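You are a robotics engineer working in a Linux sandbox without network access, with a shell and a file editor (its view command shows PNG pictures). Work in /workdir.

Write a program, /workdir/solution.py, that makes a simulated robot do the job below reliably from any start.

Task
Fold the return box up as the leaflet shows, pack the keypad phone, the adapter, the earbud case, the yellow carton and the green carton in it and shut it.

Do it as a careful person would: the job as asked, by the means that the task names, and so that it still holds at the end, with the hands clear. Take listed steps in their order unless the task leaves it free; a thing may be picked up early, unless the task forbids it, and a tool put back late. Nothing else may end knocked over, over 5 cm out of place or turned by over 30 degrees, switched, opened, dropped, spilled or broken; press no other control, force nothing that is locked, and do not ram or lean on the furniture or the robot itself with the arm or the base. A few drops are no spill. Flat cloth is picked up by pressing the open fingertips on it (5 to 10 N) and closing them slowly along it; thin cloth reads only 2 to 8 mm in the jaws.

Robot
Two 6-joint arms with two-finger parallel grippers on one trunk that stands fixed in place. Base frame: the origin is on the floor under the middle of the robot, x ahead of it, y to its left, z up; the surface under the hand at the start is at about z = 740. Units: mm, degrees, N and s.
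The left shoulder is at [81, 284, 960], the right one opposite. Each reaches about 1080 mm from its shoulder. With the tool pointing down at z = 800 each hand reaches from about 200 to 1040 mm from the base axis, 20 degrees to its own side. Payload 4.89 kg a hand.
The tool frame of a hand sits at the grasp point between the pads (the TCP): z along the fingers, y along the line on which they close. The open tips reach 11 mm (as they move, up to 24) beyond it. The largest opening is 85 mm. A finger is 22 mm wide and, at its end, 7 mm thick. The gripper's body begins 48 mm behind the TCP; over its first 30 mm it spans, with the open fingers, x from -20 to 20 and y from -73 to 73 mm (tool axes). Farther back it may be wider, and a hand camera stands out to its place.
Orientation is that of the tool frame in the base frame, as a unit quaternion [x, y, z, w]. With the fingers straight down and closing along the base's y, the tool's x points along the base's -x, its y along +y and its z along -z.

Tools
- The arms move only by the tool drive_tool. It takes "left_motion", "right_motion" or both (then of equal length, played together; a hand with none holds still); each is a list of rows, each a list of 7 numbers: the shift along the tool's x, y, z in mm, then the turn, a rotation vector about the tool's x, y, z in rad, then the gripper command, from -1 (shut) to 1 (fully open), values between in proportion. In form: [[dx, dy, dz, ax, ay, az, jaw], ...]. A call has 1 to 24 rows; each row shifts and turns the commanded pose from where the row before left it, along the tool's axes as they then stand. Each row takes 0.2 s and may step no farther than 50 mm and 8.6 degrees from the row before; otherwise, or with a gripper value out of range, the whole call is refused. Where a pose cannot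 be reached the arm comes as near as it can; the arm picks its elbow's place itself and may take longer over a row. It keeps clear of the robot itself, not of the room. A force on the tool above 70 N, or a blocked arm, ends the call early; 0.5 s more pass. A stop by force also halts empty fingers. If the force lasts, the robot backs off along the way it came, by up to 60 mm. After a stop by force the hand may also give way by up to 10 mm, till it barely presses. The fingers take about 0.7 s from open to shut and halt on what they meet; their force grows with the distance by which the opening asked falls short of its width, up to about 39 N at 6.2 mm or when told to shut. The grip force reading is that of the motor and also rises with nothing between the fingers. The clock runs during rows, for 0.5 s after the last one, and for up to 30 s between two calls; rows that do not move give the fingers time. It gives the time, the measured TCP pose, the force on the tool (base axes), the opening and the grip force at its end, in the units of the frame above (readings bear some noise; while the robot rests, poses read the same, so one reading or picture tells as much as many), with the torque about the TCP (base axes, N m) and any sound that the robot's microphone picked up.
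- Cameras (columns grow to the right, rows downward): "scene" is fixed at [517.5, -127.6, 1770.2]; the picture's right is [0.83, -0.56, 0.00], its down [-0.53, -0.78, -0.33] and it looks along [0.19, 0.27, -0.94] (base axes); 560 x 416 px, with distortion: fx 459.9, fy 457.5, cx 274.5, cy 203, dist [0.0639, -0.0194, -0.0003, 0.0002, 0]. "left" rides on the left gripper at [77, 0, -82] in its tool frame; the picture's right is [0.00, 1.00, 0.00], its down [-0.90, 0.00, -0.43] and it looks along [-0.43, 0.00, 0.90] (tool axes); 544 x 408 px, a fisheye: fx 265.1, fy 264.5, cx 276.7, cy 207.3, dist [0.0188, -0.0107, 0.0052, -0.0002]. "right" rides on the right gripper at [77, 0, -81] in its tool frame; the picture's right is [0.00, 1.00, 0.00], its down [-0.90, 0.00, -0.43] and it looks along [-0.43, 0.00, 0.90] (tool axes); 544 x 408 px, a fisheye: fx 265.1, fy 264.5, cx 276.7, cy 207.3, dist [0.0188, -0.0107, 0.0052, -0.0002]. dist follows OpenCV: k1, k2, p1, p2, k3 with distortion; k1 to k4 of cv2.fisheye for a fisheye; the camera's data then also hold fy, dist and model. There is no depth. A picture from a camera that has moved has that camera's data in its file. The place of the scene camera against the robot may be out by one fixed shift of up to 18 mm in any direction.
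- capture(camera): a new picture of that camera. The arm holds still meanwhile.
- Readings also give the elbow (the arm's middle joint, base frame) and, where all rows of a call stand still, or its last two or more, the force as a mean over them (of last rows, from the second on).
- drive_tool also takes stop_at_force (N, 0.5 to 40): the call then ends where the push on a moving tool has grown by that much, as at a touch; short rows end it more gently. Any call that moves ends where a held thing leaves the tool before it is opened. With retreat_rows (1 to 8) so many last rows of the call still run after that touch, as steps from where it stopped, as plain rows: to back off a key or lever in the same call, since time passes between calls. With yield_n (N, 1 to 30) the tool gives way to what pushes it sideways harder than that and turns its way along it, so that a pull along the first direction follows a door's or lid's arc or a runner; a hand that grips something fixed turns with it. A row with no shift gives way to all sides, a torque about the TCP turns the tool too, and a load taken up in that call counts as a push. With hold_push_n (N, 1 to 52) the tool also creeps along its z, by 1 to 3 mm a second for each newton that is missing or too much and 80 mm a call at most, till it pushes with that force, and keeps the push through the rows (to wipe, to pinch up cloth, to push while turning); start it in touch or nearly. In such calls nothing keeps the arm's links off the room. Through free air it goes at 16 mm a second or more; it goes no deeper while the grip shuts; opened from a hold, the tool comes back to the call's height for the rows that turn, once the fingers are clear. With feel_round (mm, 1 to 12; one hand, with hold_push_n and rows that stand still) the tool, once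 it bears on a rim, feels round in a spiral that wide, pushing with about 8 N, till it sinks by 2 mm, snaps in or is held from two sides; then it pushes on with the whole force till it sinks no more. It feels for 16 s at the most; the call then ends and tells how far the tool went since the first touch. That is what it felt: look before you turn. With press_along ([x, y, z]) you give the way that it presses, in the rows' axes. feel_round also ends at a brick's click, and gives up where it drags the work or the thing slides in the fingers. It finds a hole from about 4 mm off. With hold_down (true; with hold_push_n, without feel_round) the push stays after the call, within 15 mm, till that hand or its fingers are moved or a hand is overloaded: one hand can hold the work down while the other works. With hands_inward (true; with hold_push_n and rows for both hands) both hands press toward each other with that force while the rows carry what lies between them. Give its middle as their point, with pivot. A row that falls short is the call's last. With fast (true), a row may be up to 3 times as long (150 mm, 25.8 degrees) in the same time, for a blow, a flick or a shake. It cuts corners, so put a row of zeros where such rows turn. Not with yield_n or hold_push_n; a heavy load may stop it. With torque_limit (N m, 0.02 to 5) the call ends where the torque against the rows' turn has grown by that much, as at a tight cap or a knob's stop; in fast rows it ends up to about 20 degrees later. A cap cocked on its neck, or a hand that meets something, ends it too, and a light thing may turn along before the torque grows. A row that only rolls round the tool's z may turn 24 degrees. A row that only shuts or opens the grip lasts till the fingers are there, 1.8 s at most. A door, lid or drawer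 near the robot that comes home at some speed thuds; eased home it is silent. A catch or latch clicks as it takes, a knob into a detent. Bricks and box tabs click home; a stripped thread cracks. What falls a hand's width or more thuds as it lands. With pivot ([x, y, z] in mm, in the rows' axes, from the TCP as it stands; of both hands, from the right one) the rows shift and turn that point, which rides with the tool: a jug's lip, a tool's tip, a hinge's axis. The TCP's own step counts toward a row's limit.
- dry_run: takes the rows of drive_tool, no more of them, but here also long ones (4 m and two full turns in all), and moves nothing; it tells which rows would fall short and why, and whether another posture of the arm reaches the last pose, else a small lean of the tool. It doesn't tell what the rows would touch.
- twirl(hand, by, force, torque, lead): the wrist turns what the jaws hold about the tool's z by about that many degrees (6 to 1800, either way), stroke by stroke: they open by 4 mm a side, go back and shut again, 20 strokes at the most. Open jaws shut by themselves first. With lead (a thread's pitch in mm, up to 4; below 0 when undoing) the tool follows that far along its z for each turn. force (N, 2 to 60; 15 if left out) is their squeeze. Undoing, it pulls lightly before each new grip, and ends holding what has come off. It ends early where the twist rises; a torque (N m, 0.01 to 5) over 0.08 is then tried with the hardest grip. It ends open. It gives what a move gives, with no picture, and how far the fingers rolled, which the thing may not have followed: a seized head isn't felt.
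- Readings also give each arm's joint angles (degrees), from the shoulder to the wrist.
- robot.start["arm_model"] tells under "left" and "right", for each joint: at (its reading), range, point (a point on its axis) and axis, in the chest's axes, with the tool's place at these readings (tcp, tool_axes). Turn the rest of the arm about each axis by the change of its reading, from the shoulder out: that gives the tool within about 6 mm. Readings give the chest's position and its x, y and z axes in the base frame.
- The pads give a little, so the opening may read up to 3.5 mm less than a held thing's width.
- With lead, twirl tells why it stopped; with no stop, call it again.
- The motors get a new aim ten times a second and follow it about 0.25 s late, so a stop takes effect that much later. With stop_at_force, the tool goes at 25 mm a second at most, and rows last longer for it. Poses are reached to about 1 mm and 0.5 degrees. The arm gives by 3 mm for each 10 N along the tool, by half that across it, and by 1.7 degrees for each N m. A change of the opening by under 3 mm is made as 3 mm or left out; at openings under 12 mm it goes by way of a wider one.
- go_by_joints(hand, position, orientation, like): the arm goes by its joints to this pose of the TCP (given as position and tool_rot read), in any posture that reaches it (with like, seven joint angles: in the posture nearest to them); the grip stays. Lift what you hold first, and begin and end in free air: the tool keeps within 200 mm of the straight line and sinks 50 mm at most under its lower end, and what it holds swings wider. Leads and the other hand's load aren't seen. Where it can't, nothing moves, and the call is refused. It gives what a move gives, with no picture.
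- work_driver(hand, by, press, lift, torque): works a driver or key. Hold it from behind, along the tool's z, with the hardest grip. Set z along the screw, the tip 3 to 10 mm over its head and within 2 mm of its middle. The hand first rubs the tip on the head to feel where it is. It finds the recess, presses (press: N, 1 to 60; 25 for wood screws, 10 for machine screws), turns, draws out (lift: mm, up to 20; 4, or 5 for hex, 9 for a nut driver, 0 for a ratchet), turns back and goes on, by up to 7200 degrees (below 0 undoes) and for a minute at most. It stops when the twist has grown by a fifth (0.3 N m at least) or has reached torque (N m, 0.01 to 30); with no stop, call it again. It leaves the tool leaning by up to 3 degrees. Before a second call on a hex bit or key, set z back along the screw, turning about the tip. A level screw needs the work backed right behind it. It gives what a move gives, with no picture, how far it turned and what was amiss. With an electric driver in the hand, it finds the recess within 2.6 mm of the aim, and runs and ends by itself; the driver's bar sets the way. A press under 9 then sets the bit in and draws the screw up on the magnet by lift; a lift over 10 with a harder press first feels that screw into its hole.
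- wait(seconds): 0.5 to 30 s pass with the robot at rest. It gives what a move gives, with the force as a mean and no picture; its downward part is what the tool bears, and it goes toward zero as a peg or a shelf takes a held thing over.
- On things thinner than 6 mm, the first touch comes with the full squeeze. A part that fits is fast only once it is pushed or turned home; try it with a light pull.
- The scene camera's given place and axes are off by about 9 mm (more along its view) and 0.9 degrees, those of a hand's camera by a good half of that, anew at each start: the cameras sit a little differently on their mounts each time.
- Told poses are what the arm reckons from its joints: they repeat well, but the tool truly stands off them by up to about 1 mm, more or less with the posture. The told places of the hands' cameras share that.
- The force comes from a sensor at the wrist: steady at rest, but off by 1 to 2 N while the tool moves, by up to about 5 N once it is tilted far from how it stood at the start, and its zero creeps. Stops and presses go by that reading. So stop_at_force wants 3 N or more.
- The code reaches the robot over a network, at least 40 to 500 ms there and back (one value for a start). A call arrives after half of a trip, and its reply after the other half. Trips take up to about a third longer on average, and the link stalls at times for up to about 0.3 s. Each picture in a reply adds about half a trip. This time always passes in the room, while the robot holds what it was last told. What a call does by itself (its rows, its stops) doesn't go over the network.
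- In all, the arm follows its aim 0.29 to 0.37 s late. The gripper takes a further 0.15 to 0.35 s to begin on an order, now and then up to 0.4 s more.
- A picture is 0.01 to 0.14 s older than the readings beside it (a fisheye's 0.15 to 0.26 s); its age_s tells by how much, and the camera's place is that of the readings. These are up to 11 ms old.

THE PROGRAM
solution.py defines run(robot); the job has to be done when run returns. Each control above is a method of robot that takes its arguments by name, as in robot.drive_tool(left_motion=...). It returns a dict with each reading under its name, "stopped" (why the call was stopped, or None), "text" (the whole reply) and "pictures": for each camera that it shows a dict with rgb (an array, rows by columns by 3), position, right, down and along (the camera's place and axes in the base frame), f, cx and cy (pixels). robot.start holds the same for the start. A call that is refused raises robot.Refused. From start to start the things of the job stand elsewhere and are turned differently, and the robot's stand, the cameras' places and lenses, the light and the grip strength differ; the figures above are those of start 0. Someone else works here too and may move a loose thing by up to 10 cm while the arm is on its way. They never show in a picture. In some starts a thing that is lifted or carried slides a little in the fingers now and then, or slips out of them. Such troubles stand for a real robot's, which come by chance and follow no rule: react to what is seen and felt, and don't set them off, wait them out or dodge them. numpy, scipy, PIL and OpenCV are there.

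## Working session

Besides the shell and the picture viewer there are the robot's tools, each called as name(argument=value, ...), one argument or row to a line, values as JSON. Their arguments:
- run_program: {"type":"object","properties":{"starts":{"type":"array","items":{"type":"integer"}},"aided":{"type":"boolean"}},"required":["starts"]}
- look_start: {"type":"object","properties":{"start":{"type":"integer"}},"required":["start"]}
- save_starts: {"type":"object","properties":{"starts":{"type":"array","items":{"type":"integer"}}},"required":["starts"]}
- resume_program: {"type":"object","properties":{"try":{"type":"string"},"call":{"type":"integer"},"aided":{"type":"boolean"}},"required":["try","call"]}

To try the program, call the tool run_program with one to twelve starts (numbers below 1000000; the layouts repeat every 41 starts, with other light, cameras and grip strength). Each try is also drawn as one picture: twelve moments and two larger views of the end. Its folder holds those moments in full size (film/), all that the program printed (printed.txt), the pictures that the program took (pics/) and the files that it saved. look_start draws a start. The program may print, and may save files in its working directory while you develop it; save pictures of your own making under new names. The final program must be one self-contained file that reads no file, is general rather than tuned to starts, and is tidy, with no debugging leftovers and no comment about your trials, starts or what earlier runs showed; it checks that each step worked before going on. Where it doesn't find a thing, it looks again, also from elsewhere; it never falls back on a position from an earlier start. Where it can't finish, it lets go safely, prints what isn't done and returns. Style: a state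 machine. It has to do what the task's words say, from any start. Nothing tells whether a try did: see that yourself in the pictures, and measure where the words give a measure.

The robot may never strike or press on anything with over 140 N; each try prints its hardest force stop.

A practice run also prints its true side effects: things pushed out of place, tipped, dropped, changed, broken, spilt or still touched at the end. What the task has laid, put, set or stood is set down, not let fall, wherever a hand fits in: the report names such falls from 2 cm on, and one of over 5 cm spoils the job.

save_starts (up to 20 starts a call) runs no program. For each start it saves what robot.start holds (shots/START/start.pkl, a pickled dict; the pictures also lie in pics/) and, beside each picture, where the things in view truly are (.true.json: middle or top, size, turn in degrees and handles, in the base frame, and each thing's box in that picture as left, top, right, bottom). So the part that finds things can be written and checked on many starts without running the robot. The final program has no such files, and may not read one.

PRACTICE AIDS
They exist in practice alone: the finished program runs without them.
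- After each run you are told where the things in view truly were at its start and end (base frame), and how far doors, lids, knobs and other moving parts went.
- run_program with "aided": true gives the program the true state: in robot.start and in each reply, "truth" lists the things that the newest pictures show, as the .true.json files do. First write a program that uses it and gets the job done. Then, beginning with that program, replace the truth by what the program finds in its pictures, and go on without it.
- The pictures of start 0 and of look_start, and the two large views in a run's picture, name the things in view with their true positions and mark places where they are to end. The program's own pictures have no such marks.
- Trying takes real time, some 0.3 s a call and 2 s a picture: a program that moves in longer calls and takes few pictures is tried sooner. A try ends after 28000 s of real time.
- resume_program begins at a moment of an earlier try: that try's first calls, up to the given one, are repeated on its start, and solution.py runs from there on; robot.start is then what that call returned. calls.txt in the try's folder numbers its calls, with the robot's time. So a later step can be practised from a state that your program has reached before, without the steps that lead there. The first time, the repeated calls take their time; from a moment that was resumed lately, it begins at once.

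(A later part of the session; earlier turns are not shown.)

```bash
cd /workdir && ls && diff -r src src_080 && echo same && md5sum final_080.py && cat runs/085_start242/log.txt | head -60
```

```text
build.py
c217.pkl
col.py
crops.py
drop.py
drop_t.py
e1.py
e2.py
e3.py
e4.py
e5.py
e6.py
ed.py
ends.py
f.sh
final_080.py
geo.py
ib.py
last.sh
lib0.py
mont.py
mv.py
o41.py
ob.pkl
ob.py
old_survey.py
pics
prim.py
probe.py
r2.py
reach.py
rs.py
runs
shots
show.py
solution.py
src
src_053
src_056
src_059
src_067
src_073
src_076
src_080
st.py
start0
sum.sh
t1.py
tab.py
v
vi.py
vis0.py
vk.py
vm.py
vt.py
vt2.py
vt3.py
vt4.py
vt5.py
x10.py
x6.py
x7.py
x8.py
x9.py
same
87afa3a4e702e9e119d46d9bfb096383  final_080.py
=== front_wall after call 182 [0] box [624.4 -0.4 740.0 -89.6]

183 [345] front_wall  r[40.8 -51.8 48.7] F[-1.5 0.6 7.7] w24 g3  IW=80 WT=61
184 [347] front_wall  r[40.5 -48.4 29.4] F[-0.5 -1.2 4.1] w30 g5  FW=89 LFE=90 LS=87 RFE=90 RS=87 WT=69
185 [348] pinch_front_wall  r[40.8 -52.5 27.2] F[-0.6 -0.5 -0.3] w22 g5  IW=98 WT=65
186 [351] pinch_front_wall  r[41.3 -54.1 28.6] F[-1.4 0.9 1.4] w18 g3  IW=108 WT=59
187 [352] pinch_front_wall  r[41.2 -56.5 28.4] F[-0.4 -1.6 0.3] w12 g4  IW=116
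188 [354] pinch_front_wall  r[41.2 -57.8 27.8] F[-0.4 3.7 -0.5] w9 g38  IW=119
189 [356] pinch_front_wall  r[42.5 -57.9 27.7] F[-1.0 2.7 0.1] w30  IW=106
190 [357] pinch_front_wall  r[42.5 -58.6 92.4] F[-0.2 -0.3 -0.8] w30  FW=52 IW=67 LFE=85 RFE=85 WT=36 box[-0.4 -0.4]-1.4
=== back_wall after call 190 [357] box [624.4 -0.4 740.0 -89.6]
!!! said The box is folded, packed and shut.
END 357.0 FW=52 IW=67 LBE=87 LFE=85 LS=87 RBE=88 RFE=85 RS=87 WT=36
```

```bash
cd /workdir && wc -l src/*.py && cat src/c_fold.py
```

```text
  272 src/a_base.py
  372 src/b_vision.py
  362 src/c_fold.py
  684 src/d_job.py
   78 src/z_dev.py
 1768 total


# --------------------------------------------------------------------------------------------- folding

RESTING_TILT = 41.0  # between tray and lid, once the back wall is creased


def wall_point(wall, top, inner, distance, push=0.0):
    """(Y, z) on the inner wall's outer face, or push deep in it, for these angles of the three front creases."""
    links = ((41.1, wall), (6.7, wall + top), (distance, wall + top + inner), (1.5 - push, wall + top + inner - 90))
    return [-60.6, 1.5] + sum(length * ray(angle) for length, angle in links) * [-1, 1]


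def lid_point(back, lid, distance):
    """(Y, z) on the lid's outer face for these angles of the two back creases."""
    return [60.6, 1.5] + 41 * ray(back) + distance * ray(back + lid) + 1.5 * ray(back + lid - 90)


def height_over(arm, pose):
    return arm.pose.place[2] - pose.place[2]


def feel_table(arm, pose_at):
    """The height at which the fingertips meet the table; 0 beyond its edge. pose_at takes their height."""
    floor = height_over(arm, pose_at(0)) if arm.touch(pose_at(-4), 3) else 0.0
    if floor > 2.5:
        raise Trouble("something lies beside the blank's edge")
    return floor


def slide_blank(rig, course, heading):
    """Takes the flat blank lightly between a fingertip of each hand and guides it through the frames of course.

    heading is the way, in the box frame, from the left finger's edge to the right one's.
    """
    edges = {0: (161.8, 25), 90: (0, 246), 180: (-161.8, 25), 270: (0, -146.5)}
    floors = dict.fromkeys(rig.arms, 0.0)

    def pose_at(arm, box, out, z):
        edge = Frame(*box.to_base(edges[(heading + 90 - 90 * arm.side) % 360]), box.yaw + heading)
        return edge.finger((out * arm.side, 0, floors[arm] + z), 0, (0, -12), (-arm.side, -1))

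    def paths(*stations):
        return {arm: [pose_at(arm, *station) for station in stations] for arm in rig.arms}

    first, last = course[0], course[-1]
    rig.travel(paths((first, 9, 90), (first, 9, 25)))
    for arm in rig.arms:
        floors[arm] = feel_table(arm, lambda z: pose_at(arm, first, 9, z))
    rig.move(paths((first, 9, 1), (first, -2, 1)), step=3, dwell=1)
    rig.move(paths(*((box, -2, 1) for box in course)), dwell=2)
    rig.move(paths((last, 3, 1), (last, 8, 3), (last, 8, 70)))


def bear_on(arm, pose_at, height, force):
    """Sets the fingertips on card that lies at this height, and keeps pressing; pose_at takes their height."""
    arm.travel(pose_at(max(height + 50, 90)))
    arm.move(pose_at(height + 21))
    if not arm.touch(pose_at(height - 10)) or abs(height_over(arm, pose_at(height))) > 8:
        raise Trouble("the card isn't where it should be held")
    arm.hold_down(force)


def hold_flat(arm, box, spot):
    """Holds the blank on the table at this spot of the arm's own half, the wrist leaning out of the other's way."""
    x, y, spin = spot
    bear_on(arm, lambda z: box.finger((x * arm.side, y, z), spin * arm.side, (20 * arm.side, 0), (arm.side, 0)),
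            CARD, 40)


def hold_front_wall(arm, box):
    bear_on(arm, lambda z: box.finger((20 * arm.side, -52, z), 0, (0, -42), (0, 1)), 50, 20)


def catch_edge(arm, pose_at, edge, force):
    """Presses the side of a fingertip on the cut edge of a flat panel, so that friction can lift the panel.

    pose_at takes the finger's distance out and its height. Returns both as they are then, and whether
    the edge was felt.
    """
    arm.travel(pose_at(edge + 7, 70))
    arm.move(pose_at(edge + 7, 22))
    floor = feel_table(arm, lambda z: pose_at(edge + 7, z))
    outward, unloaded = pose_at(1, 0).place - pose_at(0, 0).place, arm.force
    arm.move(pose_at(edge + 7, floor - 0.6), pose_at(edge + 2, floor - 0.6), step=3)
    for depth in force / SIDE_STIFFNESS + 0.3 + np.arange(0, 9, 2):
        arm.move(pose_at(edge - depth, floor - 0.6), step=3)
        if (arm.force - unloaded) @ outward > force - 2:
            return edge - depth, floor, True
    return edge - force / SIDE_STIFFNESS, floor, False


def fold_over(arm, pose_at, length, force, last):
    """Turns a panel from flat over to the angle last; returns the finger's pose for any angle.

    pose_at takes the finger's distance from the crease and its height. A first small lift leaves
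    the edge standing off the table, so that the finger then gets a safe hold under it.
    """
    def arc(angle):
        if angle > 90:
            out, z = (length - 6) * ray(angle) + 1.5 * ray(angle - 90)
            return pose_at(out, floor + 1.5 + z)
        preload = (length - reach) * np.interp(angle, [0, 30, 60], [1, 0.9, 0])
        return pose_at(length * cos(angle) + 1.5 * sin(angle) - preload,
                       floor + min(length * (sin(angle) - angle / 320) - 0.5, 0.75 * length))

    reach, floor, _ = catch_edge(arm, pose_at, length, force)
    arm.move(*[arc(angle) for angle in (0, 2, 5, 8, 12, 16, 22, 27, 32)], dwell=5)
    arm.move(pose_at(length + 6, floor + 12), pose_at(length + 6, floor - 0.3), pose_at(length + 2, floor - 0.3),
             arc(0), step=4)
    angles = (4, 10, 16, 22, 30, 40, 50, 60, 75, 90, 105, 120, 135, 150, 160)
    arm.move(*[arc(angle) for angle in angles if angle < last], arc(last))
    return arc


def beside(arm, box, crease, y):
    """The finger's pose beside a side wall or wing, for a distance from its crease and a height."""
    return lambda out, z: box.finger((arm.side * (crease + out), y, z), 90 * arm.side, rim=(-arm.side, 0))


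def crease_side(arm, box):
    """Presses the side wall far over, since it springs back by nearly half."""
    arc = fold_over(arm, beside(arm, box, 121.6, 0), 40.2, 9, 145)
    arm.hold_down(22)
    arm.rig.wait(3)
    arm.take_aim_from_reading()
    arm.holding_down = False
    arm.move(arc(135), arc(120), arc(100), shifted(arc(90), UP * 20), shifted(arc(60), UP * 35))


def crease_wing(arm, box):
    arc = fold_over(arm, beside(arm, box, 117.1, 162), 32.9, 11, 178)
    arm.move(arm.aim, dwell=15)
    arm.move(arc(150), arc(135), arc(120), arc(100), shifted(arc(80), UP * 25), shifted(arc(80), UP * 45))


def crease_flap(arm, box):
    """Creases the flap only lightly: it holds the lid shut by springing against the front wall.

    On a distant table the wrist leans farther toward its shoulder, to make up the reach.
    """
    def pose_at(out, z):
        return box.finger((75 * arm.side, 212.6 + out, z), 0, (outward * arm.side, -inward), (arm.side, -1))

    outward, inward = (np.interp(box.origin[0], [708, 730, 775], leans) for leans in ([22, 30, 30], [10, 12, 24]))
    arc = fold_over(arm, pose_at, 33.4, 15, 110)
    loaded = arm.force
    arm.move(arc(90), arc(70), arc(50), shifted(arc(35), UP * 15), shifted(arc(50), UP * 60))
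    if np.linalg.norm(loaded - arm.force) < 2.5:
        raise Trouble("the flap slipped off the finger")


def crease_ear(arm, box, end):
    """Sweeps the front (end -1) or back (end 1) ear of a standing side wall in and far round.

    The finger rises and draws outward on the way, which keeps the ear's tip up out of the tab's slot.
    """
    def pose_at(angle, above=0):
        normal = ray(angle)
        radius, z, lean = (np.interp(angle, [45, 110, 140], values) for values in ([37, 27, 33], [6, 16, 6], [8, 8, 0]))
        place = [121.6, 57.2] + radius * ray(angle + 90) + normal * (1.4 + abs(normal) @ FINGER_HALF)
        return box.finger((*place * [arm.side, end], z + above), 90 * arm.side, (lean * arm.side, 0))

    arm.travel(pose_at(-75, 55))
    arm.move(pose_at(-75, 10), *[pose_at(angle) for angle in range(-75, 46, 15)])
    if arm.move(*[pose_at(angle) for angle in (60, 75, 90, 105, 120, 135)], stop_at_force=10):
        arm.move(pose_at(60), pose_at(30))
        raise Trouble("an ear caught on something")
    arm.move(pose_at(150), pose_at(158), dwell=10 if end > 0 else 5)
    arm.move(*[pose_at(angle) for angle in (140, 120, 100, 80, 60)], pose_at(60, 55))


def lift_front_wall(arm, box):
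    """Lifts the front wall by the inner wall's side edge, so that it stays high enough for a finger to get under it."""
    def pose_at(out, floor, angle=0):
        bend = np.interp(angle, [0, 10, 25, 55], [0, 2.5, 5, 6])
        y, z = wall_point(angle, bend, bend, 21)
        return box.finger((arm.side * out, y, floor + z), 90 * arm.side, rim=(-arm.side, 1))

    reach, floor, felt = catch_edge(arm, pose_at, 116.8, 12)
    if not felt:
        return arm.move(pose_at(130, floor), pose_at(130, floor + 70))
    angles = (1, 3, 5, 8, 12, 16, 20, 25, 30, 37, 45, 52, 60, 68, 76, 82, 88)
    arm.move(*[pose_at(reach - min(angle, 20) / 20, floor - 0.5, angle) for angle in (*angles, 80, 70, 60, 50)],
             pose_at(130, floor + 5, 50), pose_at(130, floor + 45, 50))


def roll_front_wall(arm, box):
    """One finger stands the front wall up, the other rolls the inner wall over the ears."""
    def jaws(front, rear):
        return box.jaws(40 * arm.side, front, rear, arm.side)

    def push(wall, top, inner, opening, depth=0):
        lower = np.interp(wall + top + inner, [125, 145], [1, 0])
        rear = wall_point(wall, top, inner, 27 + 3 * lower, depth) - 7 * lower * ray(45)
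        return jaws(rear - opening * ray(45), rear)

    arm.travel(jaws((-165, 70), (-155, 80)))
    arm.move(jaws((-168, 8), (-158, 18)), push(17, 0, 0, 14))
    unloaded = arm.force
    stages = ((30, 0, 0, 14), (42, 0, 0, 14), (55, 3, 2, 18), (70, 6, 4, 24),
              (85, 8, 7, 30, 1), (88, 20, 10, 36, 2), (86, 35, 12, 38, 2), (84, 50, 12, 40, 2))
    arm.move(*[push(*stage) for stage in stages])
    if np.linalg.norm(arm.force - unloaded) < 2.5:
        raise Trouble("the front wall isn't on the fingers")
    for front, *rear in ((-67, -34, 53), (-67, -38, 50), (-67, -40, 48), (-66, -38, 43), (-64.5, -36, 36.5),
                         (-63.6, -35, 30), (-63.6, -36.5, 25), (-63.6, -39.5, 21.5)):
        arm.move(jaws((front, 20), rear))
        if arm.force[2] > 28:
            raise Trouble("the inner wall doesn't go down")
    arm.move(*[jaws((-62.6, z), (-34, z)) for z in (20, 12, 4)], step=4)


def pinch_front_wall(arm, helper, box):
    """Squeezes the inner wall home. Its tabs scrape over the bottom, so a weak grip needs the other hand's help."""
    def helping(z, opening):
        return box.finger((80 * helper.side, -63.5 + max(opening, 13) / 2, z), 90 * helper.side,
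                          (12 * helper.side, 0), (helper.side, 0))._replace(opening=opening)

    for opening in (22, 17, 13, 0):
        pose = box.jaws(40 * arm.side, (-62.6, 4), (max(opening, 9) - 62.6, 4), arm.side)
        arm.move(pose._replace(opening=opening), dwell=3)
    hands = [arm]
    if arm.width > 11.5:
        hands.append(helper)
        arm.move(pose._replace(place=arm.pose.place, opening=0))
        helper.lift(70)
        helper.travel(helping(75, 34))
        helper.move(shifted(helping(75, 34), box.turn.apply([0, -3, 0])), helping(4, 30), step=15)
        helper.move(helping(4, 20), dwell=3)
        helper.move(helping(4, 0), dwell=5)
        arm.rig.move({hand: [shifted(hand.aim, box.turn.apply([0, -2, 0]))] for hand in hands}, dwell=5)
    home = arm.width < 11.5
    arm.rig.move({hand: [hand.pose._replace(opening=30)] for hand in hands}, dwell=2)
    arm.rig.move({hand: [shifted(hand.aim, UP * 65)] for hand in hands})
    if not home:
        raise Trouble("the inner wall doesn't go home")


def seat_tabs(arm, box, x):
    """Presses the top of the rolled wall, which drives its tabs into their slots."""
    def pose_at(z):
        return box.finger((x, -52, z), 90 * arm.side)

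    arm.travel(pose_at(70))
    arm.move(pose_at(56))
    if arm.touch(pose_at(38)) and arm.rig.clicks < 2:
        arm.move(shifted(arm.aim, -7 * UP), step=2)
    arm.move(pose_at(70))


def tray_point(tilt, ahead, above):
    """(Y, z) of the point that lies so far ahead of and above the back wall's crease while the tray is level."""
    return [60.6, 1.5] + ahead * ray(180 - tilt) + above * ray(90 - tilt)


def crease_back_wall(arm, box):
    """With the lid held flat, pushes the tray up till it is square to the back wall. It then stays half tipped."""
    def pose_at(tilt, out):
        return box.finger((40 * arm.side, *tray_point(tilt, 122.1 + out, 32)), 0, (0, tilt / 2 - 45), (0, 1))

    arm.travel(pose_at(50, 50), pose_at(20, 40), pose_at(0, 15))
    arm.touch(pose_at(0, -4))
    tilts = (0, 2, 4, 7, 10, 15, 20, 25, 30, 37, 45, 52, 60, 68, 76, 82, 88)
    arm.move(*[pose_at(tilt, -4) for tilt in tilts], dwell=10)
    arm.move(*[pose_at(tilt, -3) for tilt in (80, 72, 64, 56)], pose_at(50, -1), pose_at(45, 2), pose_at(45, 40))


def level_tray(arm, box):
    """Takes the tipped tray by a side wall and sets it down on its bottom, which raises the lid."""
    def pose_at(tilt, opening, back=0):
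        turn = box.attitude(0, (0, tilt - 21))
        return Pose(box.to_base((121.2 * arm.side, *tray_point(tilt, 75, 42))) - turn.apply(UP * back), turn, opening)

    arm.travel(pose_at(RESTING_TILT, 30, 110), pose_at(RESTING_TILT, 30, 40))
    if arm.touch(pose_at(RESTING_TILT, 30), 5):
        raise Trouble("the side wall isn't where it should be")
    arm.grip(0)
    if not 1 < arm.width < 7:
        raise Trouble("the side wall isn't in the fingers")
    arm.move(*[pose_at(tilt, 0) for tilt in np.linspace(RESTING_TILT, 0, 12)], dwell=2)
    if arm.width < 1:
        raise Trouble("the side wall slipped out of the fingers")
    arm.grip(26)
    arm.move(pose_at(0, 26, 40), shifted(pose_at(0, 26, 40), UP * 60))


def lid_finger(box, point, x=5, lean=(22, 0)):
    return box.finger((x, *point), 0, lean, (1, -1))


def swing_lid(arm, box, creased):
    """Pushes the lid over from behind till it hangs two thirds shut, then keeps it there from near its hinge.

    A lid that is creased already would fold before the back wall is up, so the wall itself is pushed then.
    """
    reaching = (28, -np.interp(box.origin[0], [705, 775], [0, 18]))
    arm.travel(lid_finger(box, (100, 190), 40, reaching))
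    arm.move(*[lid_finger(box, point, 40, reaching) for point in ((185, 170), (185, 85))])
    if creased:
        arm.move(*[lid_finger(box, point, 105, (35, 10)) for point in ((150, 60), (110, 25), (85, 25), (63, 30))])
        arm.move(*[lid_finger(box, lid_point(90, 58, distance) - [1, 1], x, (lean, 12))
                   for distance, x, lean in ((0, 100, 35), (12, 80, 30), (26, 40, 25))], step=10)
    else:
        arm.move(*[lid_finger(box, lid_point(back, 0, 111) - [0, 15], x, (lean, 0))
                   for back, x, lean in ((55, 40, 28), (65, 30, 26), (75, 20, 24), (85, 10, 22))])
        arm.move(*[lid_finger(box, lid_point(90, lid, distance))
                   for lid, distance in ((0, 95), (10, 90), (20, 85), (30, 80), (40, 80), (50, 80), (60, 80))])
        arm.move(lid_finger(box, lid_point(90, 60, 60) - [0, 1], lean=(22, 5)))
    arm.move(lid_finger(box, lid_point(90, 62, 40) - [0, 3], lean=(22, 12)))


def tuck_flap(left, right, box):
    """The left finger bends the flap in behind the front wall while the right one lowers the lid."""
    def tucking(y, z):
        return box.finger((0, y, z), 0, (-23, -4), (-1, 1))

    def lowering(depth):
        return lid_finger(box, lid_point(90, 67, 40) - [0, depth], lean=(22, 12))

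    left.take_aim_from_reading()
    left.holding_down = False
    left.move(*[shifted(left.aim, box.turn.apply(shift)) for shift in ([0, -15, 15], [0, -40, 25])])
    right.move(lowering(3))
    left.travel(tucking(-85, 61))
    left.move(*[tucking(*point) for point in ((-68, 61), (-62, 54), (-56, 49), (-50, 48), (-43, 48))], step=5)
    right.move(lowering(6), lowering(10), lowering(14), step=2)
    left.move(tucking(-60, 52), tucking(-66, 80), step=10)
    left.move(tucking(-34, 80), tucking(-34, 70))
    left.touch(tucking(-34, 42), 12)
    right.take_aim_from_reading()
    right.move(shifted(right.aim, UP * 10), shifted(right.aim, box.turn.apply([80, 0, 80])))
    left.rig.wait(4)
    left.move(tucking(-34, 50), tucking(-34, 80), step=4)


def carry(arm, way, end):
    """Takes the load along the way and lowers it toward end; tells whether it got all the way down."""
    width = arm.width
    for pose in way:
        arm.travel(pose._replace(opening=0))
        if arm.width < width - 6:
            raise Trouble(f"the {arm.load.name} slipped out of the fingers")
    arm.touch(shifted(end, -5 * UP)._replace(opening=0), 4)
    if arm.width < width - 6:
        raise Trouble(f"the {arm.load.name} slipped out of the fingers")
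    return height_over(arm, end) < 9


def release(arm):
    arm.load = None
    arm.grip(min(arm.width + 10, FULL_OPENING))
    arm.move(shifted(arm.aim, UP * 30), shifted(arm.aim, UP * 85))


def draw_along(arm, pose, shift):
    """Sets the fingertips on a thing's top, at about this pose, and draws it by shift."""
    if not arm.touch(shifted(pose, -12 * UP), 3):
        raise Trouble("there is nothing under the fingertips")
    down = [float(value) for value in arm.aim.turn.inv().apply(-UP)]
    arm.move(*[arm.aim] * 5, shifted(arm.aim, shift), step=5, hold_push_n=5, press_along=down)
    arm.lift(70)
```

```bash
cd /workdir && cat src/a_base.py
```

```text
"""Folds the return box, packs five things in it and shuts it.

Units are mm, degrees, N and s. Places on the box are given in the box frame: the origin lies on the
table under the middle of the bottom, X runs to the right and Y from the front wall toward the lid.
"""
import re
from collections import Counter, namedtuple
from functools import partial
from itertools import product

import cv2
import numpy as np
from scipy.optimize import least_squares
from scipy.spatial.transform import Rotation

UP = np.array([0.0, 0.0, 1.0])
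FINGER_TIP = 24.0          # reach of the shut fingertips beyond the TCP
FINGER_HALF = (11.0, 7.0)  # half size of the shut fingertips along the tool's x and y
FULL_OPENING = 85.0
SIDE_STIFFNESS = 2.7       # N for each mm that the hand gives across the tool

Pose = namedtuple("Pose", "place turn opening")


class Trouble(Exception):
    """A step that did not work."""


def sin(angle):
    return np.sin(np.radians(angle))


def cos(angle):
    return np.cos(np.radians(angle))


def ray(angle):
    return np.stack([cos(angle), sin(angle)], -1)


def wrap(angle, period=360.0):
    return (angle + period / 2) % period - period / 2


def spin_about_z(angle):
    return Rotation.from_rotvec(UP * angle, degrees=True)


TOOL_DOWN = Rotation.from_quat([0, 1, 0, 0])


def attitude(spin=0.0, lean=(0.0, 0.0)):
    """The tool pointing down, its camera spun from the robot's side, its wrist leaning toward (x, y)."""
    return Rotation.from_rotvec([-lean[1], lean[0], 0], degrees=True) * spin_about_z(spin) * TOOL_DOWN


def spin_and_lean(turn):
    """The inverse of attitude, as one array."""
    back = -turn.apply(UP)
    lean = back[:2] / max(np.hypot(*back[:2]), 1e-9) * np.degrees(np.arccos(np.clip(back[2], -1, 1)))
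    return np.array([(turn * attitude(0, lean).inv()).as_rotvec(degrees=True) @ back, *lean])


def tip_reach(opening):
    """How far the fingertips stand beyond the TCP: they swing back as they open."""
    return FINGER_TIP - 0.96 * (56.95 - np.sqrt(57.15 ** 2 - (opening / 2 - 4.9) ** 2))


class Frame:
    """A place and a heading on the table."""

    def __init__(self, x, y, z, yaw):
        self.origin = np.array([x, y, z], float)
        self.yaw = float(yaw)
        self.turn = spin_about_z(yaw)

    def to_base(self, points):
        points = np.asarray(points, float)
        if points.shape[-1] == 2:
            points = np.concatenate([points, 0 * points[..., :1]], -1)
        return points @ self.turn.as_matrix().T + self.origin

    def to_local(self, points):
        return (np.asarray(points, float) - self.origin) @ self.turn.as_matrix()

    def attitude(self, spin=0.0, lean=(0.0, 0.0)):
        """As attitude(), with the camera starting on this frame's -Y side."""
        return self.turn * attitude(spin + 90, lean)

    def finger(self, point, spin=0.0, lean=(0.0, 0.0), rim=(0, 0)):
        """The pose that puts the shut fingertips at point: their middle, or their rim toward (X, Y)."""
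        turn = self.attitude(spin, lean)
        toward = turn.inv().apply(self.turn.apply([rim[0], rim[1], 0]))[:2]
        tip = np.where(np.abs(toward) > 0.5, np.sign(toward), 0) * FINGER_HALF
        return Pose(self.to_base(point) - turn.apply([*tip, FINGER_TIP]), turn, 0.0)

    def jaws(self, x, front, rear, side):
        """The pose that puts the two fingertips at front and rear, both (Y, z), with the camera on side."""
        front, rear = np.array(front, float), np.array(rear, float)
        across = rear - front
        opening = np.hypot(*across)
        turn = self.attitude(90 * side, (0, -np.degrees(np.arctan2(across[1], across[0]))))
        middle = self.to_base([x, *(front + rear) / 2])
        return Pose(middle - turn.apply(UP * tip_reach(opening)), turn, opening)


def shifted(pose, shift):
    return pose._replace(place=pose.place + np.asarray(shift, float))


class Arm:
    """One arm: its readings, and the pose that it was last told to take."""

    def __init__(self, rig, name, side):
        self.rig, self.name, self.side = rig, name, side
        self.shoulder = np.array([60.0, -420 * side, 1020])  # the point about which the stretched arm swings
        self.aim = self.pose._replace(opening=FULL_OPENING if self.width > 80 else self.width * (self.width > 2))
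        self.holding_down = False
        self.load = None  # the item that is being carried

    @property
    def pose(self):
        reading = self.rig.reading
        return Pose(np.array(reading[self.name + "_position"], float),
                    Rotation.from_quat(reading[self.name + "_tool_rot"]), self.width)

    @property
    def width(self):
        return float(self.rig.reading[self.name + "_gripper_width"])

    @property
    def force(self):
        return np.array(self.rig.reading[self.name + "_wrist_force"], float)

    def take_aim_from_reading(self):
        self.aim = self.pose._replace(opening=self.aim.opening)

    def reach_margin(self, pose):
        """How far short of full stretch the arm stays at this pose."""
        return 925 - np.linalg.norm(pose.place - pose.turn.apply(UP * 250) - self.shoulder)

    def within_reach(self, pose):
        """The pose, drawn in toward the shoulder as far as need be."""
        inward = (self.shoulder - pose.place) * [1, 1, 0]
        return shifted(pose, inward / np.linalg.norm(inward) * max(0, 15 - self.reach_margin(pose)))

    def move(self, *poses, **options):
        return self.rig.move({self: list(poses)}, **options)

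    def travel(self, *poses):
        self.rig.travel({self: list(poses)})

    def grip(self, opening):
        self.move(self.aim._replace(opening=opening))

    def lift(self, height, shift=(0, 0, 0)):
        """Goes straight up off whatever the hand presses on, then by shift."""
        self.take_aim_from_reading()
        top = shifted(self.aim, UP * height)
        self.holding_down = False
        self.move(top)
        self.take_aim_from_reading()
        if np.any(shift) or top.place[2] - self.aim.place[2] > 30:
            self.travel(shifted(top, shift))

    def touch(self, pose, force=4):
        """Moves toward pose till the hand meets something; tells whether it did."""
        return self.move(pose, stop_at_force=force)

    def hold_down(self, force):
        down = self.aim.turn.inv().apply(-UP)
        self.move(self.aim, dwell=6, hold_push_n=force, hold_down=True, press_along=[float(v) for v in down])
        self.holding_down = True


class Rig:
    """The robot: turns poses into rows for drive_tool and keeps the newest reading."""

    def __init__(self, robot):
        self.robot = robot
        self.reading = robot.start
        self.clicks = 0
        self.left, self.right = Arm(self, "left", -1), Arm(self, "right", 1)
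        self.arms = (self.left, self.right)

    def arm(self, side):
        return self.right if side > 0 else self.left

    def note(self, reply):
        self.reading = reply
        self.clicks += sum(line.count("click") for line in reply["text"].split("\n") if line.startswith("heard"))
        return reply

    def wait(self, seconds):
        self.note(self.robot.wait(seconds=seconds))

    @staticmethod
    def row(start, end):
        return [float(value) for value in (*start.turn.inv().apply(end.place - start.place),
                                           *(start.turn.inv() * end.turn).as_rotvec(),
                                           np.clip(2 * end.opening / FULL_OPENING - 1, -1, 1))]

    @staticmethod
    def stations(paths, step):
        """For each arm, the poses at which its rows end."""
        stations = {arm: [] for arm in paths}
        for k in range(len(next(iter(paths.values())))):
            legs = {arm: (path[k - 1] if k else arm.aim, path[k]) for arm, path in paths.items()}
            spins = {arm: (a.turn.inv() * b.turn).as_rotvec() for arm, (a, b) in legs.items()}
            count = max(*(np.linalg.norm(b.place - a.place) / step for a, b in legs.values()),
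                        *(np.degrees(np.linalg.norm(spin)) / 8.4 for spin in spins.values()), 1)
            for arm, (a, b) in legs.items():
                stations[arm] += [Pose(a.place + part * (b.place - a.place),
                                       a.turn * Rotation.from_rotvec(part * spins[arm]), b.opening)
                                  for part in np.linspace(0, 1, int(np.ceil(count - 1e-6)) + 1)[1:]]
        return stations

    def move(self, paths, step=48.0, dwell=0, **options):
        """Moves the arms together through their poses; tells whether a touch ended the move."""
        ahead = {arm: [*path, *path[-1:] * dwell] for arm, path in paths.items()}
        while all(ahead.values()):
            ahead = self.stations(ahead, step)
            motions = {arm.name + "_motion": [self.row(*leg) for leg in zip([arm.aim, *path], path[:24])]
                       for arm, path in ahead.items()}
            reply = self.note(self.robot.drive_tool(**motions, **options))
            stopped, short = reply["stopped"] or "", "out of reach" in reply["text"]
            row = re.search(r"row (\d+)", stopped)
            for arm, path in ahead.items():
                done = min(int(row[1]) if row else 24, len(path))
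                line = path[done - 1].place - arm.aim.place
                if "on the row's line" in stopped and len(paths[arm]) == 1 and line @ line > 0.01:
                    part = (arm.pose.place - arm.aim.place) @ line / (line @ line)
                    arm.aim = path[done - 1]._replace(place=arm.aim.place + part * line)
                else:
                    arm.aim = path[done - 1]
                    if stopped or short or "hold_push_n" in options:
                        arm.take_aim_from_reading()
                ahead[arm] = path[done:]
            if short:
                raise Trouble("a pose is out of reach")
            if "left the tool" in stopped:
                for arm in paths:
                    if arm.load:
                        raise Trouble(f"the {arm.load.name} slipped out of the fingers")
            elif stopped:
                if "stop_at_force" not in options:
                    raise Trouble("the arm was stopped: " + stopped)
                return True
        return False

    def travel(self, paths):
        """Moves through free air, the wrists spinning the way that keeps them off their ends."""
        fine = {arm: [] for arm in paths}
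        for k in range(len(next(iter(paths.values())))):
            legs = {arm: (path[k - 1] if k else arm.aim, path[k]) for arm, path in paths.items()}
            angles = {arm: (spin_and_lean(a.turn), spin_and_lean(b.turn)) for arm, (a, b) in legs.items()}
            count = max(*(np.linalg.norm(b.place - a.place) / 47 for a, b in legs.values()),
                        *(np.linalg.norm(b - a) / 8 for a, b in angles.values()), 1)
            for part in np.linspace(0, 1, int(np.ceil(count)) + 1)[1:]:
                for arm, (a, b) in legs.items():
                    spin, *lean = angles[arm][0] + part * (angles[arm][1] - angles[arm][0])
                    fine[arm].append(Pose(a.place + part * (b.place - a.place), attitude(spin, lean), b.opening))
        self.move(fine)
        for arm in paths:
            miss = arm.pose.place - arm.aim.place
            twist = (arm.pose.turn * arm.aim.turn.inv()).as_rotvec()
            if np.linalg.norm(miss) > 1.5 or np.degrees(np.linalg.norm(twist)) > 0.7:
                arm.take_aim_from_reading()
            else:
                arm.aim = Pose(arm.aim.place + miss / 2, Rotation.from_rotvec(twist / 2) * arm.aim.turn,
                               arm.aim.opening)
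```

```bash
cd /workdir && sed -n 1,345p src/d_job.py
```

```text
# --------------------------------------------------------------------------------------------- the job

BLANK_MIDDLE = (0, 48)
WORK_ZONE = np.array([(135, -180), (200, -110), (200, 200), (135, 280),  # where the fingers work on the box
                      (-135, 280), (-200, 200), (-200, -110), (-135, -180)])
TRAY = np.array([(-124, -63), (124, -63), (124, 62), (-124, 62)])
TRAY_RIMS = both("raised front", "raised side")
UNDER_FRONT_WALL = patch(range(-60, 101, 20), (-58, -52, -46))  # table that is bared while the tray is tipped
ON_BOTTOM, ON_LID = (52, 10, 0), (20, 160, 90)  # X, Y and spin of a hand that holds the blank down
VIEWS = {ON_BOTTOM: (80, 10, 180, 0), ON_LID: (80, 60, 200, -14)}  # the other fingertips' X, Y, z and lean
OVER_TRAY = (0, 40, 200, 0)

# The right half of the box as blocks: from X, to X, from Y, to Y and height.
FLAT_BLOCKS = ((0, 162, -110, 110, 4), (0, 150, -150, 246, 4))
HALF_FOLDED_BLOCKS = (*FLAT_BLOCKS, (0, 124, -110, 110, 118), (0, 122, 110, 246, 36))
OPEN_BLOCKS = ((119.5, 128, -63, 60, 43), (0, 124, -63, -51.5, 46), (82, 124, 55, 64, 43), (100, 126, 85, 195, 150),
               (0, 122, 62, 80, 22), (0, 122, 80, 105, 47), (0, 122, 105, 130, 72), (0, 122, 130, 195, 150))

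STEER_SLANT = 52.0   # how far the line between the hands may turn from the base's y
GRIP_HEIGHT = 4.5    # of the fingertips over the foot of a gripped thing
CARRY_HEIGHT = 49.0  # of a thing's foot over the table as it passes over the walls

Grasp = namedtuple("Grasp", "arm axis pose hover")
Block = namedtuple("Block", "frame low high")


def hand_points(pose):
    """Points on the skin of a hand's fingers, body and camera."""
    half, tip = pose.opening / 2, tip_reach(pose.opening)
    parts = [patch((-11, 0, 11), (-half - wide, half + wide), (tip - back,))
             for back, wide in ((0, 0), (0, 8), (15, 11), (25, 16), (35, 22))]
    parts += [patch((-20, 20), range(-72, 73, 24), (-48,)), patch((55, 77, 100), (-25, 0, 25), (-62, -100))]
    return pose.place + pose.turn.apply(np.concatenate(parts, 1)[0])


def swept_by_hand(poses):
    """Points that the hand passes through on its way through these poses."""
    return np.concatenate([hand_points(pose._replace(place=place)) for leg in zip(poses, poses[1:]) for pose in leg
                           for place in np.linspace(leg[0].place, leg[1].place, 12)])


def box_blocks(frame, halves, spare=0.0):
    return [Block(frame, (min(x0 * side, x1 * side) - spare, y0 - spare, -np.inf),
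                  (max(x0 * side, x1 * side) + spare, y1 + spare, height))
            for x0, x1, y0, y1, height in halves for side in (-1, 1)]


def item_block(item):
    half = np.array(item.size[:2]) / 2 + 3
    return Block(item.frame, (*-half, -np.inf), (*half, item.size[2]))


def strikes(points, block):
    local = block.frame.to_local(points)
    return ((local > block.low) & (local < block.high)).all(1).any()


def cells_of(points):
    cells = np.round((points[:, :2] - GRID[0, 0]) / CELL).astype(int)
    return tuple(np.clip(cells, 0, np.array(GRID.shape[:2]) - 1).T)


class Job:
    """The state machine. Each state does one step, checks it and returns the name of the next state."""

    STEPS = {
        "survey": "finding the blank and the things",
        "regroup": "looking the table over again",
        "clear": "clearing room for the blank",
        "steer": "sliding the blank in front of the robot",
        "sides": "folding up the sides",
        "ears": "folding in the ears",
        "front_wall": "rolling the front wall in",
        "back_wall": "folding up the back wall",
        "flap": "folding the lid's flap",
        "wings": "folding the lid's wings",
        "level": "setting the tray down",
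        "pack": "packing the things",
        "shut": "shutting the lid",
    }
    WORK_ON_BLANK = ("steer", "sides", "ears", "front_wall", "back_wall", "flap", "wings")
    VISITS_ALLOWED = Counter(regroup=4, clear=30, steer=8, pack=30) + Counter(dict.fromkeys(STEPS, 5))

    def __init__(self, robot):
        self.rig = Rig(robot)
        self.left, self.right = self.rig.arms
        self.mounts = {arm.name: np.zeros(6) for arm in self.rig.arms}
        self.items = things_to_pack()
        self.rims = both(*FLAT_BLANK, "flat front wall", "flat back wall")  # those that show against the table
        self.done = set()  # the folds made so far
        self.stands_open = False  # on its bottom, with the lid raised
        self.box = self.goal = self.table = self.spot_held = None
        self.state, self.state_after_clearing = "survey", "steer"

    def run(self):
        visits = Counter()
        while self.state:
            visits[self.state] += 1
            if visits[self.state] > self.VISITS_ALLOWED[self.state]:
                self.let_go()
                return self.report()
            try:
                self.state = self.step()
            except (Trouble, self.rig.robot.Refused) as trouble:
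                print(f"Trouble in {self.STEPS[self.state]}: {trouble}")
                if not self.let_go():
                    return self.report()
                if self.state in self.WORK_ON_BLANK:
                    self.state, self.state_after_clearing = "regroup", "steer" if self.lies_flat() else self.state
        print("The box is folded, packed and shut.")

    def step(self):
        return getattr(self, self.state)()

    def report(self):
        steps = list(self.STEPS)
        first = self.state_after_clearing if self.state in ("regroup", "clear") else self.state
        print("Not done:", "; ".join(self.STEPS[state] for state in steps[steps.index(first):] if state != "regroup"))
        print("Not in the box:", ", ".join(item.name for item in self.items if not item.packed) or "nothing")

    def lies_flat(self):
        return both("side") <= self.rims

    # Hands

    def withdraw(self, *arms):
        """Lifts the hands and takes them out to their sides, unless they are there."""
        rests = {arm: [Pose(np.array([560.0, -380 * arm.side, 980]), attitude(), 0)] for arm in arms}
        rests = {arm: path for arm, path in rests.items() if np.linalg.norm(arm.aim.place - path[0].place) > 5}
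        for arm in rests:
            if arm.holding_down or arm.aim.place[2] < TABLE_Z + 100:
                arm.lift(max(TABLE_Z + 105 - arm.pose.place[2], 20))
            if arm.aim.place[2] < TABLE_Z + 180:
                x, y, _ = arm.aim.place
                arm.travel(arm.aim._replace(place=np.array([min(x, 850), y, TABLE_Z + 185])))
        if rests:
            self.rig.travel(rests)

    def let_go(self):
        """Sets down or frees whatever the hands have, and withdraws them; tells whether that worked."""
        for _ in range(3):
            try:
                self.rig.wait(1)
                for arm in sorted(self.rig.arms, key=lambda arm: arm.holding_down):
                    arm.take_aim_from_reading()
                    item, arm.load = arm.load, None
                    if item:
                        item.frame = Frame(*arm.aim.place[:2], TABLE_Z, item.frame.yaw)
                    if arm.aim.opening == 0 and arm.width > 1:
                        if item and arm.width > 14:
                            arm.touch(shifted(arm.aim, UP * min(TABLE_Z + 22 - arm.aim.place[2], -1)))
                        arm.grip(min(arm.width + 12, FULL_OPENING))
                    self.withdraw(arm)
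                return True
            except (Trouble, self.rig.robot.Refused) as trouble:
                print("Trouble in letting go:", trouble)
        return False

    # Eyes

    def look(self, *arms):
        self.rig.wait(0.5)
        return [Picture(self.rig.robot.capture(camera=arm.name)["pictures"][arm.name], self.mounts[arm.name])
                for arm in arms]

    def overviews(self):
        """Yields ever more pictures of the whole table, from ever other places."""
        pictures = []
        for views in (((620, 250, 1080, 0, 0), (760, 270, 1050, 0, -24)),
                      ((600, 330, 1020, 70, 0), (780, 330, 1000, 70, -10)),
                      ((520, 170, 1100, 0, -15), (700, 400, 1000, -40, -20))):
            for x, y, z, spin, lean in views:
                self.rig.travel({arm: [Pose(np.array([x, -y * arm.side, z], float),
                                            attitude(spin * arm.side, (lean, 0)), 0)] for arm in self.rig.arms})
                pictures += self.look(*self.rig.arms)
            yield pictures

    def fit_box(self, pictures):
        """Brings the box's frame up to date; tells whether the pictures showed the box."""
        outline = box_outline(self.rims)
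        for guess in (lambda: self.box, lambda: sweep_for_box(pictures, outline, self.box)):
            frame, seen = fit_outline(pictures, outline, guess())
            if pins_down(outline, seen) > 6 and share_bare(pictures, outline, frame) < 0.1:
                self.box = frame
                return True
        return False

    def viewpoint(self, arm, view):
        x, y, z, lean = view
        squared = Frame(*self.box.to_base(BLANK_MIDDLE), self.goal.yaw)
        return arm.within_reach(squared.finger((x * arm.side, y - BLANK_MIDDLE[1], z), 0, (0, lean)))

    def watch_box(self, arm, view):
        """Looks at the box from above with this hand, and returns the picture."""
        for farther in ((0, 0, 0, 0), (40, -30, 50, 0), (90, 10, 70, 0)):
            arm.travel(*self.way_over_lid(arm.aim, self.viewpoint(arm, np.add(view, farther))))
            pictures = self.look(arm)
            if self.fit_box(pictures):
                return pictures[0]
        if not any(other.holding_down for other in self.rig.arms):
            self.withdraw(arm)
            if any(self.fit_box(pictures) for pictures in self.overviews()):
                raise Trouble("the box was moved")
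        raise Trouble("the box can't be made out")

    def shows_table(self, picture, points, side=1):
        """Whether no card hides the table at or behind these points of the box's frame, so far as the table goes."""
        points = self.box.to_base(points[0] * [side, 1, 1])
        rays = points - picture.place
        behind = picture.place + rays * (TABLE_Z - picture.place[2]) / rays[:, 2:]
        points = points[None, self.table[cells_of(behind - [6, 0, 0])]]
        if not points.size:
            return True
        return picture.shows("table", points).mean() > 0.4 and picture.shows("card", points).mean() < 0.15

    def around(self, item, region):
        """The region without the other items, in whose dark parts a black item might be seen by mistake."""
        others = [other.footprint() for other in self.items if other is not item and other.frame]
        return region & ~on_map(*others, margin=12) if item.colour == "black" else region

    def find_item(self, item, pictures):
        """Looks for the item all over the table in these pictures; tells whether it is there."""
        fits = [(*item.search(picture, self.around(item, self.table)), picture) for picture in pictures]
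        fits = [(score - np.linalg.norm(picture.place - frame.origin) / 2500, frame)
                for frame, score, picture in fits if score > (0.62 if item.colour == "black" else 0.3)]
        if fits:
            item.frame = max(fits, key=lambda fit: fit[0])[1]
        return bool(fits)

    def search_table(self, items, pictures):
        """Looks for the items in these pictures, then from ever other places; returns those that it doesn't find."""
        missing = [item for item in items if not self.find_item(item, pictures)]
        if missing:
            self.withdraw(*self.rig.arms)
            for pictures in self.overviews():
                missing = [item for item in missing if not self.find_item(item, pictures)]
                if not missing:
                    break
            self.withdraw(*self.rig.arms)
        return missing

    def find_items(self, items, pictures=()):
        if missing := self.search_table(items, pictures):
            raise Trouble("not found: " + ", ".join(item.name for item in missing))

    def in_tray(self, item, margin=0.0):
        return self.stands_open and (abs(self.box.to_local(item.frame.origin)[:2]) < TRAY[2] + margin).all()

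    def inspect(self, item, picture):
        """Finds an item that was set or has fallen in the tray, and notes whether it lies in its berth."""
        tray = on_map(self.box.to_base(TRAY))
        frame, score = item.search(picture, tray, TABLE_Z + CARD)
        if item.colour == "black" and score < 0.55:
            if not item.packed and self.search_table([item], [picture]):
                print(f"The {item.name} fell over the box and isn't on the table: it is taken to lie in the box.")
                item.packed = True
        elif not frame:
            item.packed = False
            self.find_items([item], [picture])
            item.packed = item.lies_in_berth(self.box)
        elif score > 0.5 or not item.packed:
            item.frame = frame
            item.packed = item.lies_in_berth(self.box)
            beneath = on_map(*(other.footprint() for other in self.items if other.packed and other is not item))
            if not item.packed and beneath[cells_of(frame.origin[None])].all():
                item.frame = item.search(picture, tray, TABLE_Z + CARD + 17.5)[0] or frame

    # Picking and placing

    def blocks(self, item, spare=None):
        """All that stands about the item. With spare, the box as it will stand for packing, grown by so much."""
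        blocks = [item_block(other) for other in self.items if other is not item]
        if spare is None and not self.stands_open:
            return blocks + box_blocks(self.box, FLAT_BLOCKS if self.lies_flat() else HALF_FOLDED_BLOCKS)
        return blocks + box_blocks(self.goal if self.lies_flat() else self.box, OPEN_BLOCKS, spare or 0.0)

    def is_free(self, points, blocks):
        """Whether these points keep off the blocks and off whatever stands at the back of the table."""
        unknown = (~self.table[cells_of(points)] & (points[:, 0] > self.goal.origin[0]) & (abs(points[:, 1]) < 470)
                   & (points[:, 2] < TABLE_Z + 150))
        return not unknown.any() and not any(strikes(points, block) for block in blocks)

    def plan_grasp(self, item, frame, spare=None):
        """The best way to take the item if it lay at frame, or None.

        With spare it is to be packed: the tool must then be upright, and close as the berth needs it.
        """
        blocks, options = self.blocks(item, spare), []
        tilts = (0, 10, -10, 18, -18, 26, -26, 32, -32) if spare is None else (0,)
        for arm, axis, flip, tilt, slack in product(self.rig.arms, (0, 1), (0, 180), tilts, (14, 9)):
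            spin = wrap(frame.yaw + 90 * axis - 90 + flip)
            if item.size[axis] + 9 > FULL_OPENING or abs(spin) > 125 or spare is not None and axis != item.grip_axis:
                continue
            turn = attitude(spin, tilt * ray(spin))
            tips = frame.origin + UP * (GRIP_HEIGHT + 11 * abs(sin(tilt)))
            opening = min(item.size[axis] + slack, FULL_OPENING)
            pose = Pose(tips - turn.apply(UP * tip_reach(item.size[axis])), turn, opening)
            hover = shifted(pose, turn.apply([-20, 0, -85]))
            reach = min(arm.reach_margin(pose), arm.reach_margin(hover))
            if reach > 14 + (spare or 0) / 2:
                cost = (3 * abs(tilt) + abs(spin) / 10 + max(0, arm.side * frame.origin[1]) + max(0, 40 - reach)
                        + 20 * (axis != item.grip_axis) - 10 * slack)
                options.append((cost, Grasp(arm, axis, pose, hover)))
        for _, grasp in sorted(options, key=lambda option: option[0]):
            if self.is_free(np.concatenate([hand_points(grasp.pose), hand_points(grasp.hover)]), blocks):
                return grasp
        return None

    def way_over_lid(self, start, end):
        """The poses that take an empty hand to end without its brushing the raised lid."""
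        lid = Block(self.box, (-140, 60, -np.inf), (140, 210, 165))
        if not self.stands_open or not strikes(swept_by_hand([start, end]), lid):
            return [end]
        return [*(shifted(pose, UP * max(0, TABLE_Z + 190 - pose.place[2])) for pose in (start, end)), end]

    def way_round_box(self, item, start, end):
        """The poses that take a loaded hand to end at one height, round the raised lid if that is in the way."""
        ways = [[end]]
        for out in (215, 260):
            x = out * np.sign(self.box.to_local(start.place)[0])
            ways.append([*(start._replace(place=self.box.to_base((x, *self.box.to_local(pose.place)[1:])))
                           for pose in (start, end)), end])
        lid = [block for block in self.blocks(item) if block.high[2] > 100]
        room = max(item.size) - 30
        for way in ways:
            swept = swept_by_hand([pose._replace(opening=room) for pose in (start, *way)])
            if not any(strikes(swept, block) for block in lid):
                return way
        return ways[0]

    def pick(self, item, spare=None):
        """Looks at the item from close by and grips it. Returns the grasp, or None if it needs another one."""
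        grasp = self.plan_grasp(item, item.frame, spare)
        arm, expected = grasp.arm, item.frame
        item.attempts += 1
        self.withdraw(self.rig.arm(-arm.side))
        arm.travel(*self.way_over_lid(arm.aim, grasp.hover))
        picture, = self.look(arm)
        frame, score = item.search(picture, on_map(item.footprint(), margin=40), expected.origin[2])
        if score < (0.3 if self.in_tray(item) and item.colour != "black" else 0.45):
            if not self.in_tray(item):
                self.find_items([item], [picture])
            raise Trouble(f"the {item.name} isn't where it was")
```

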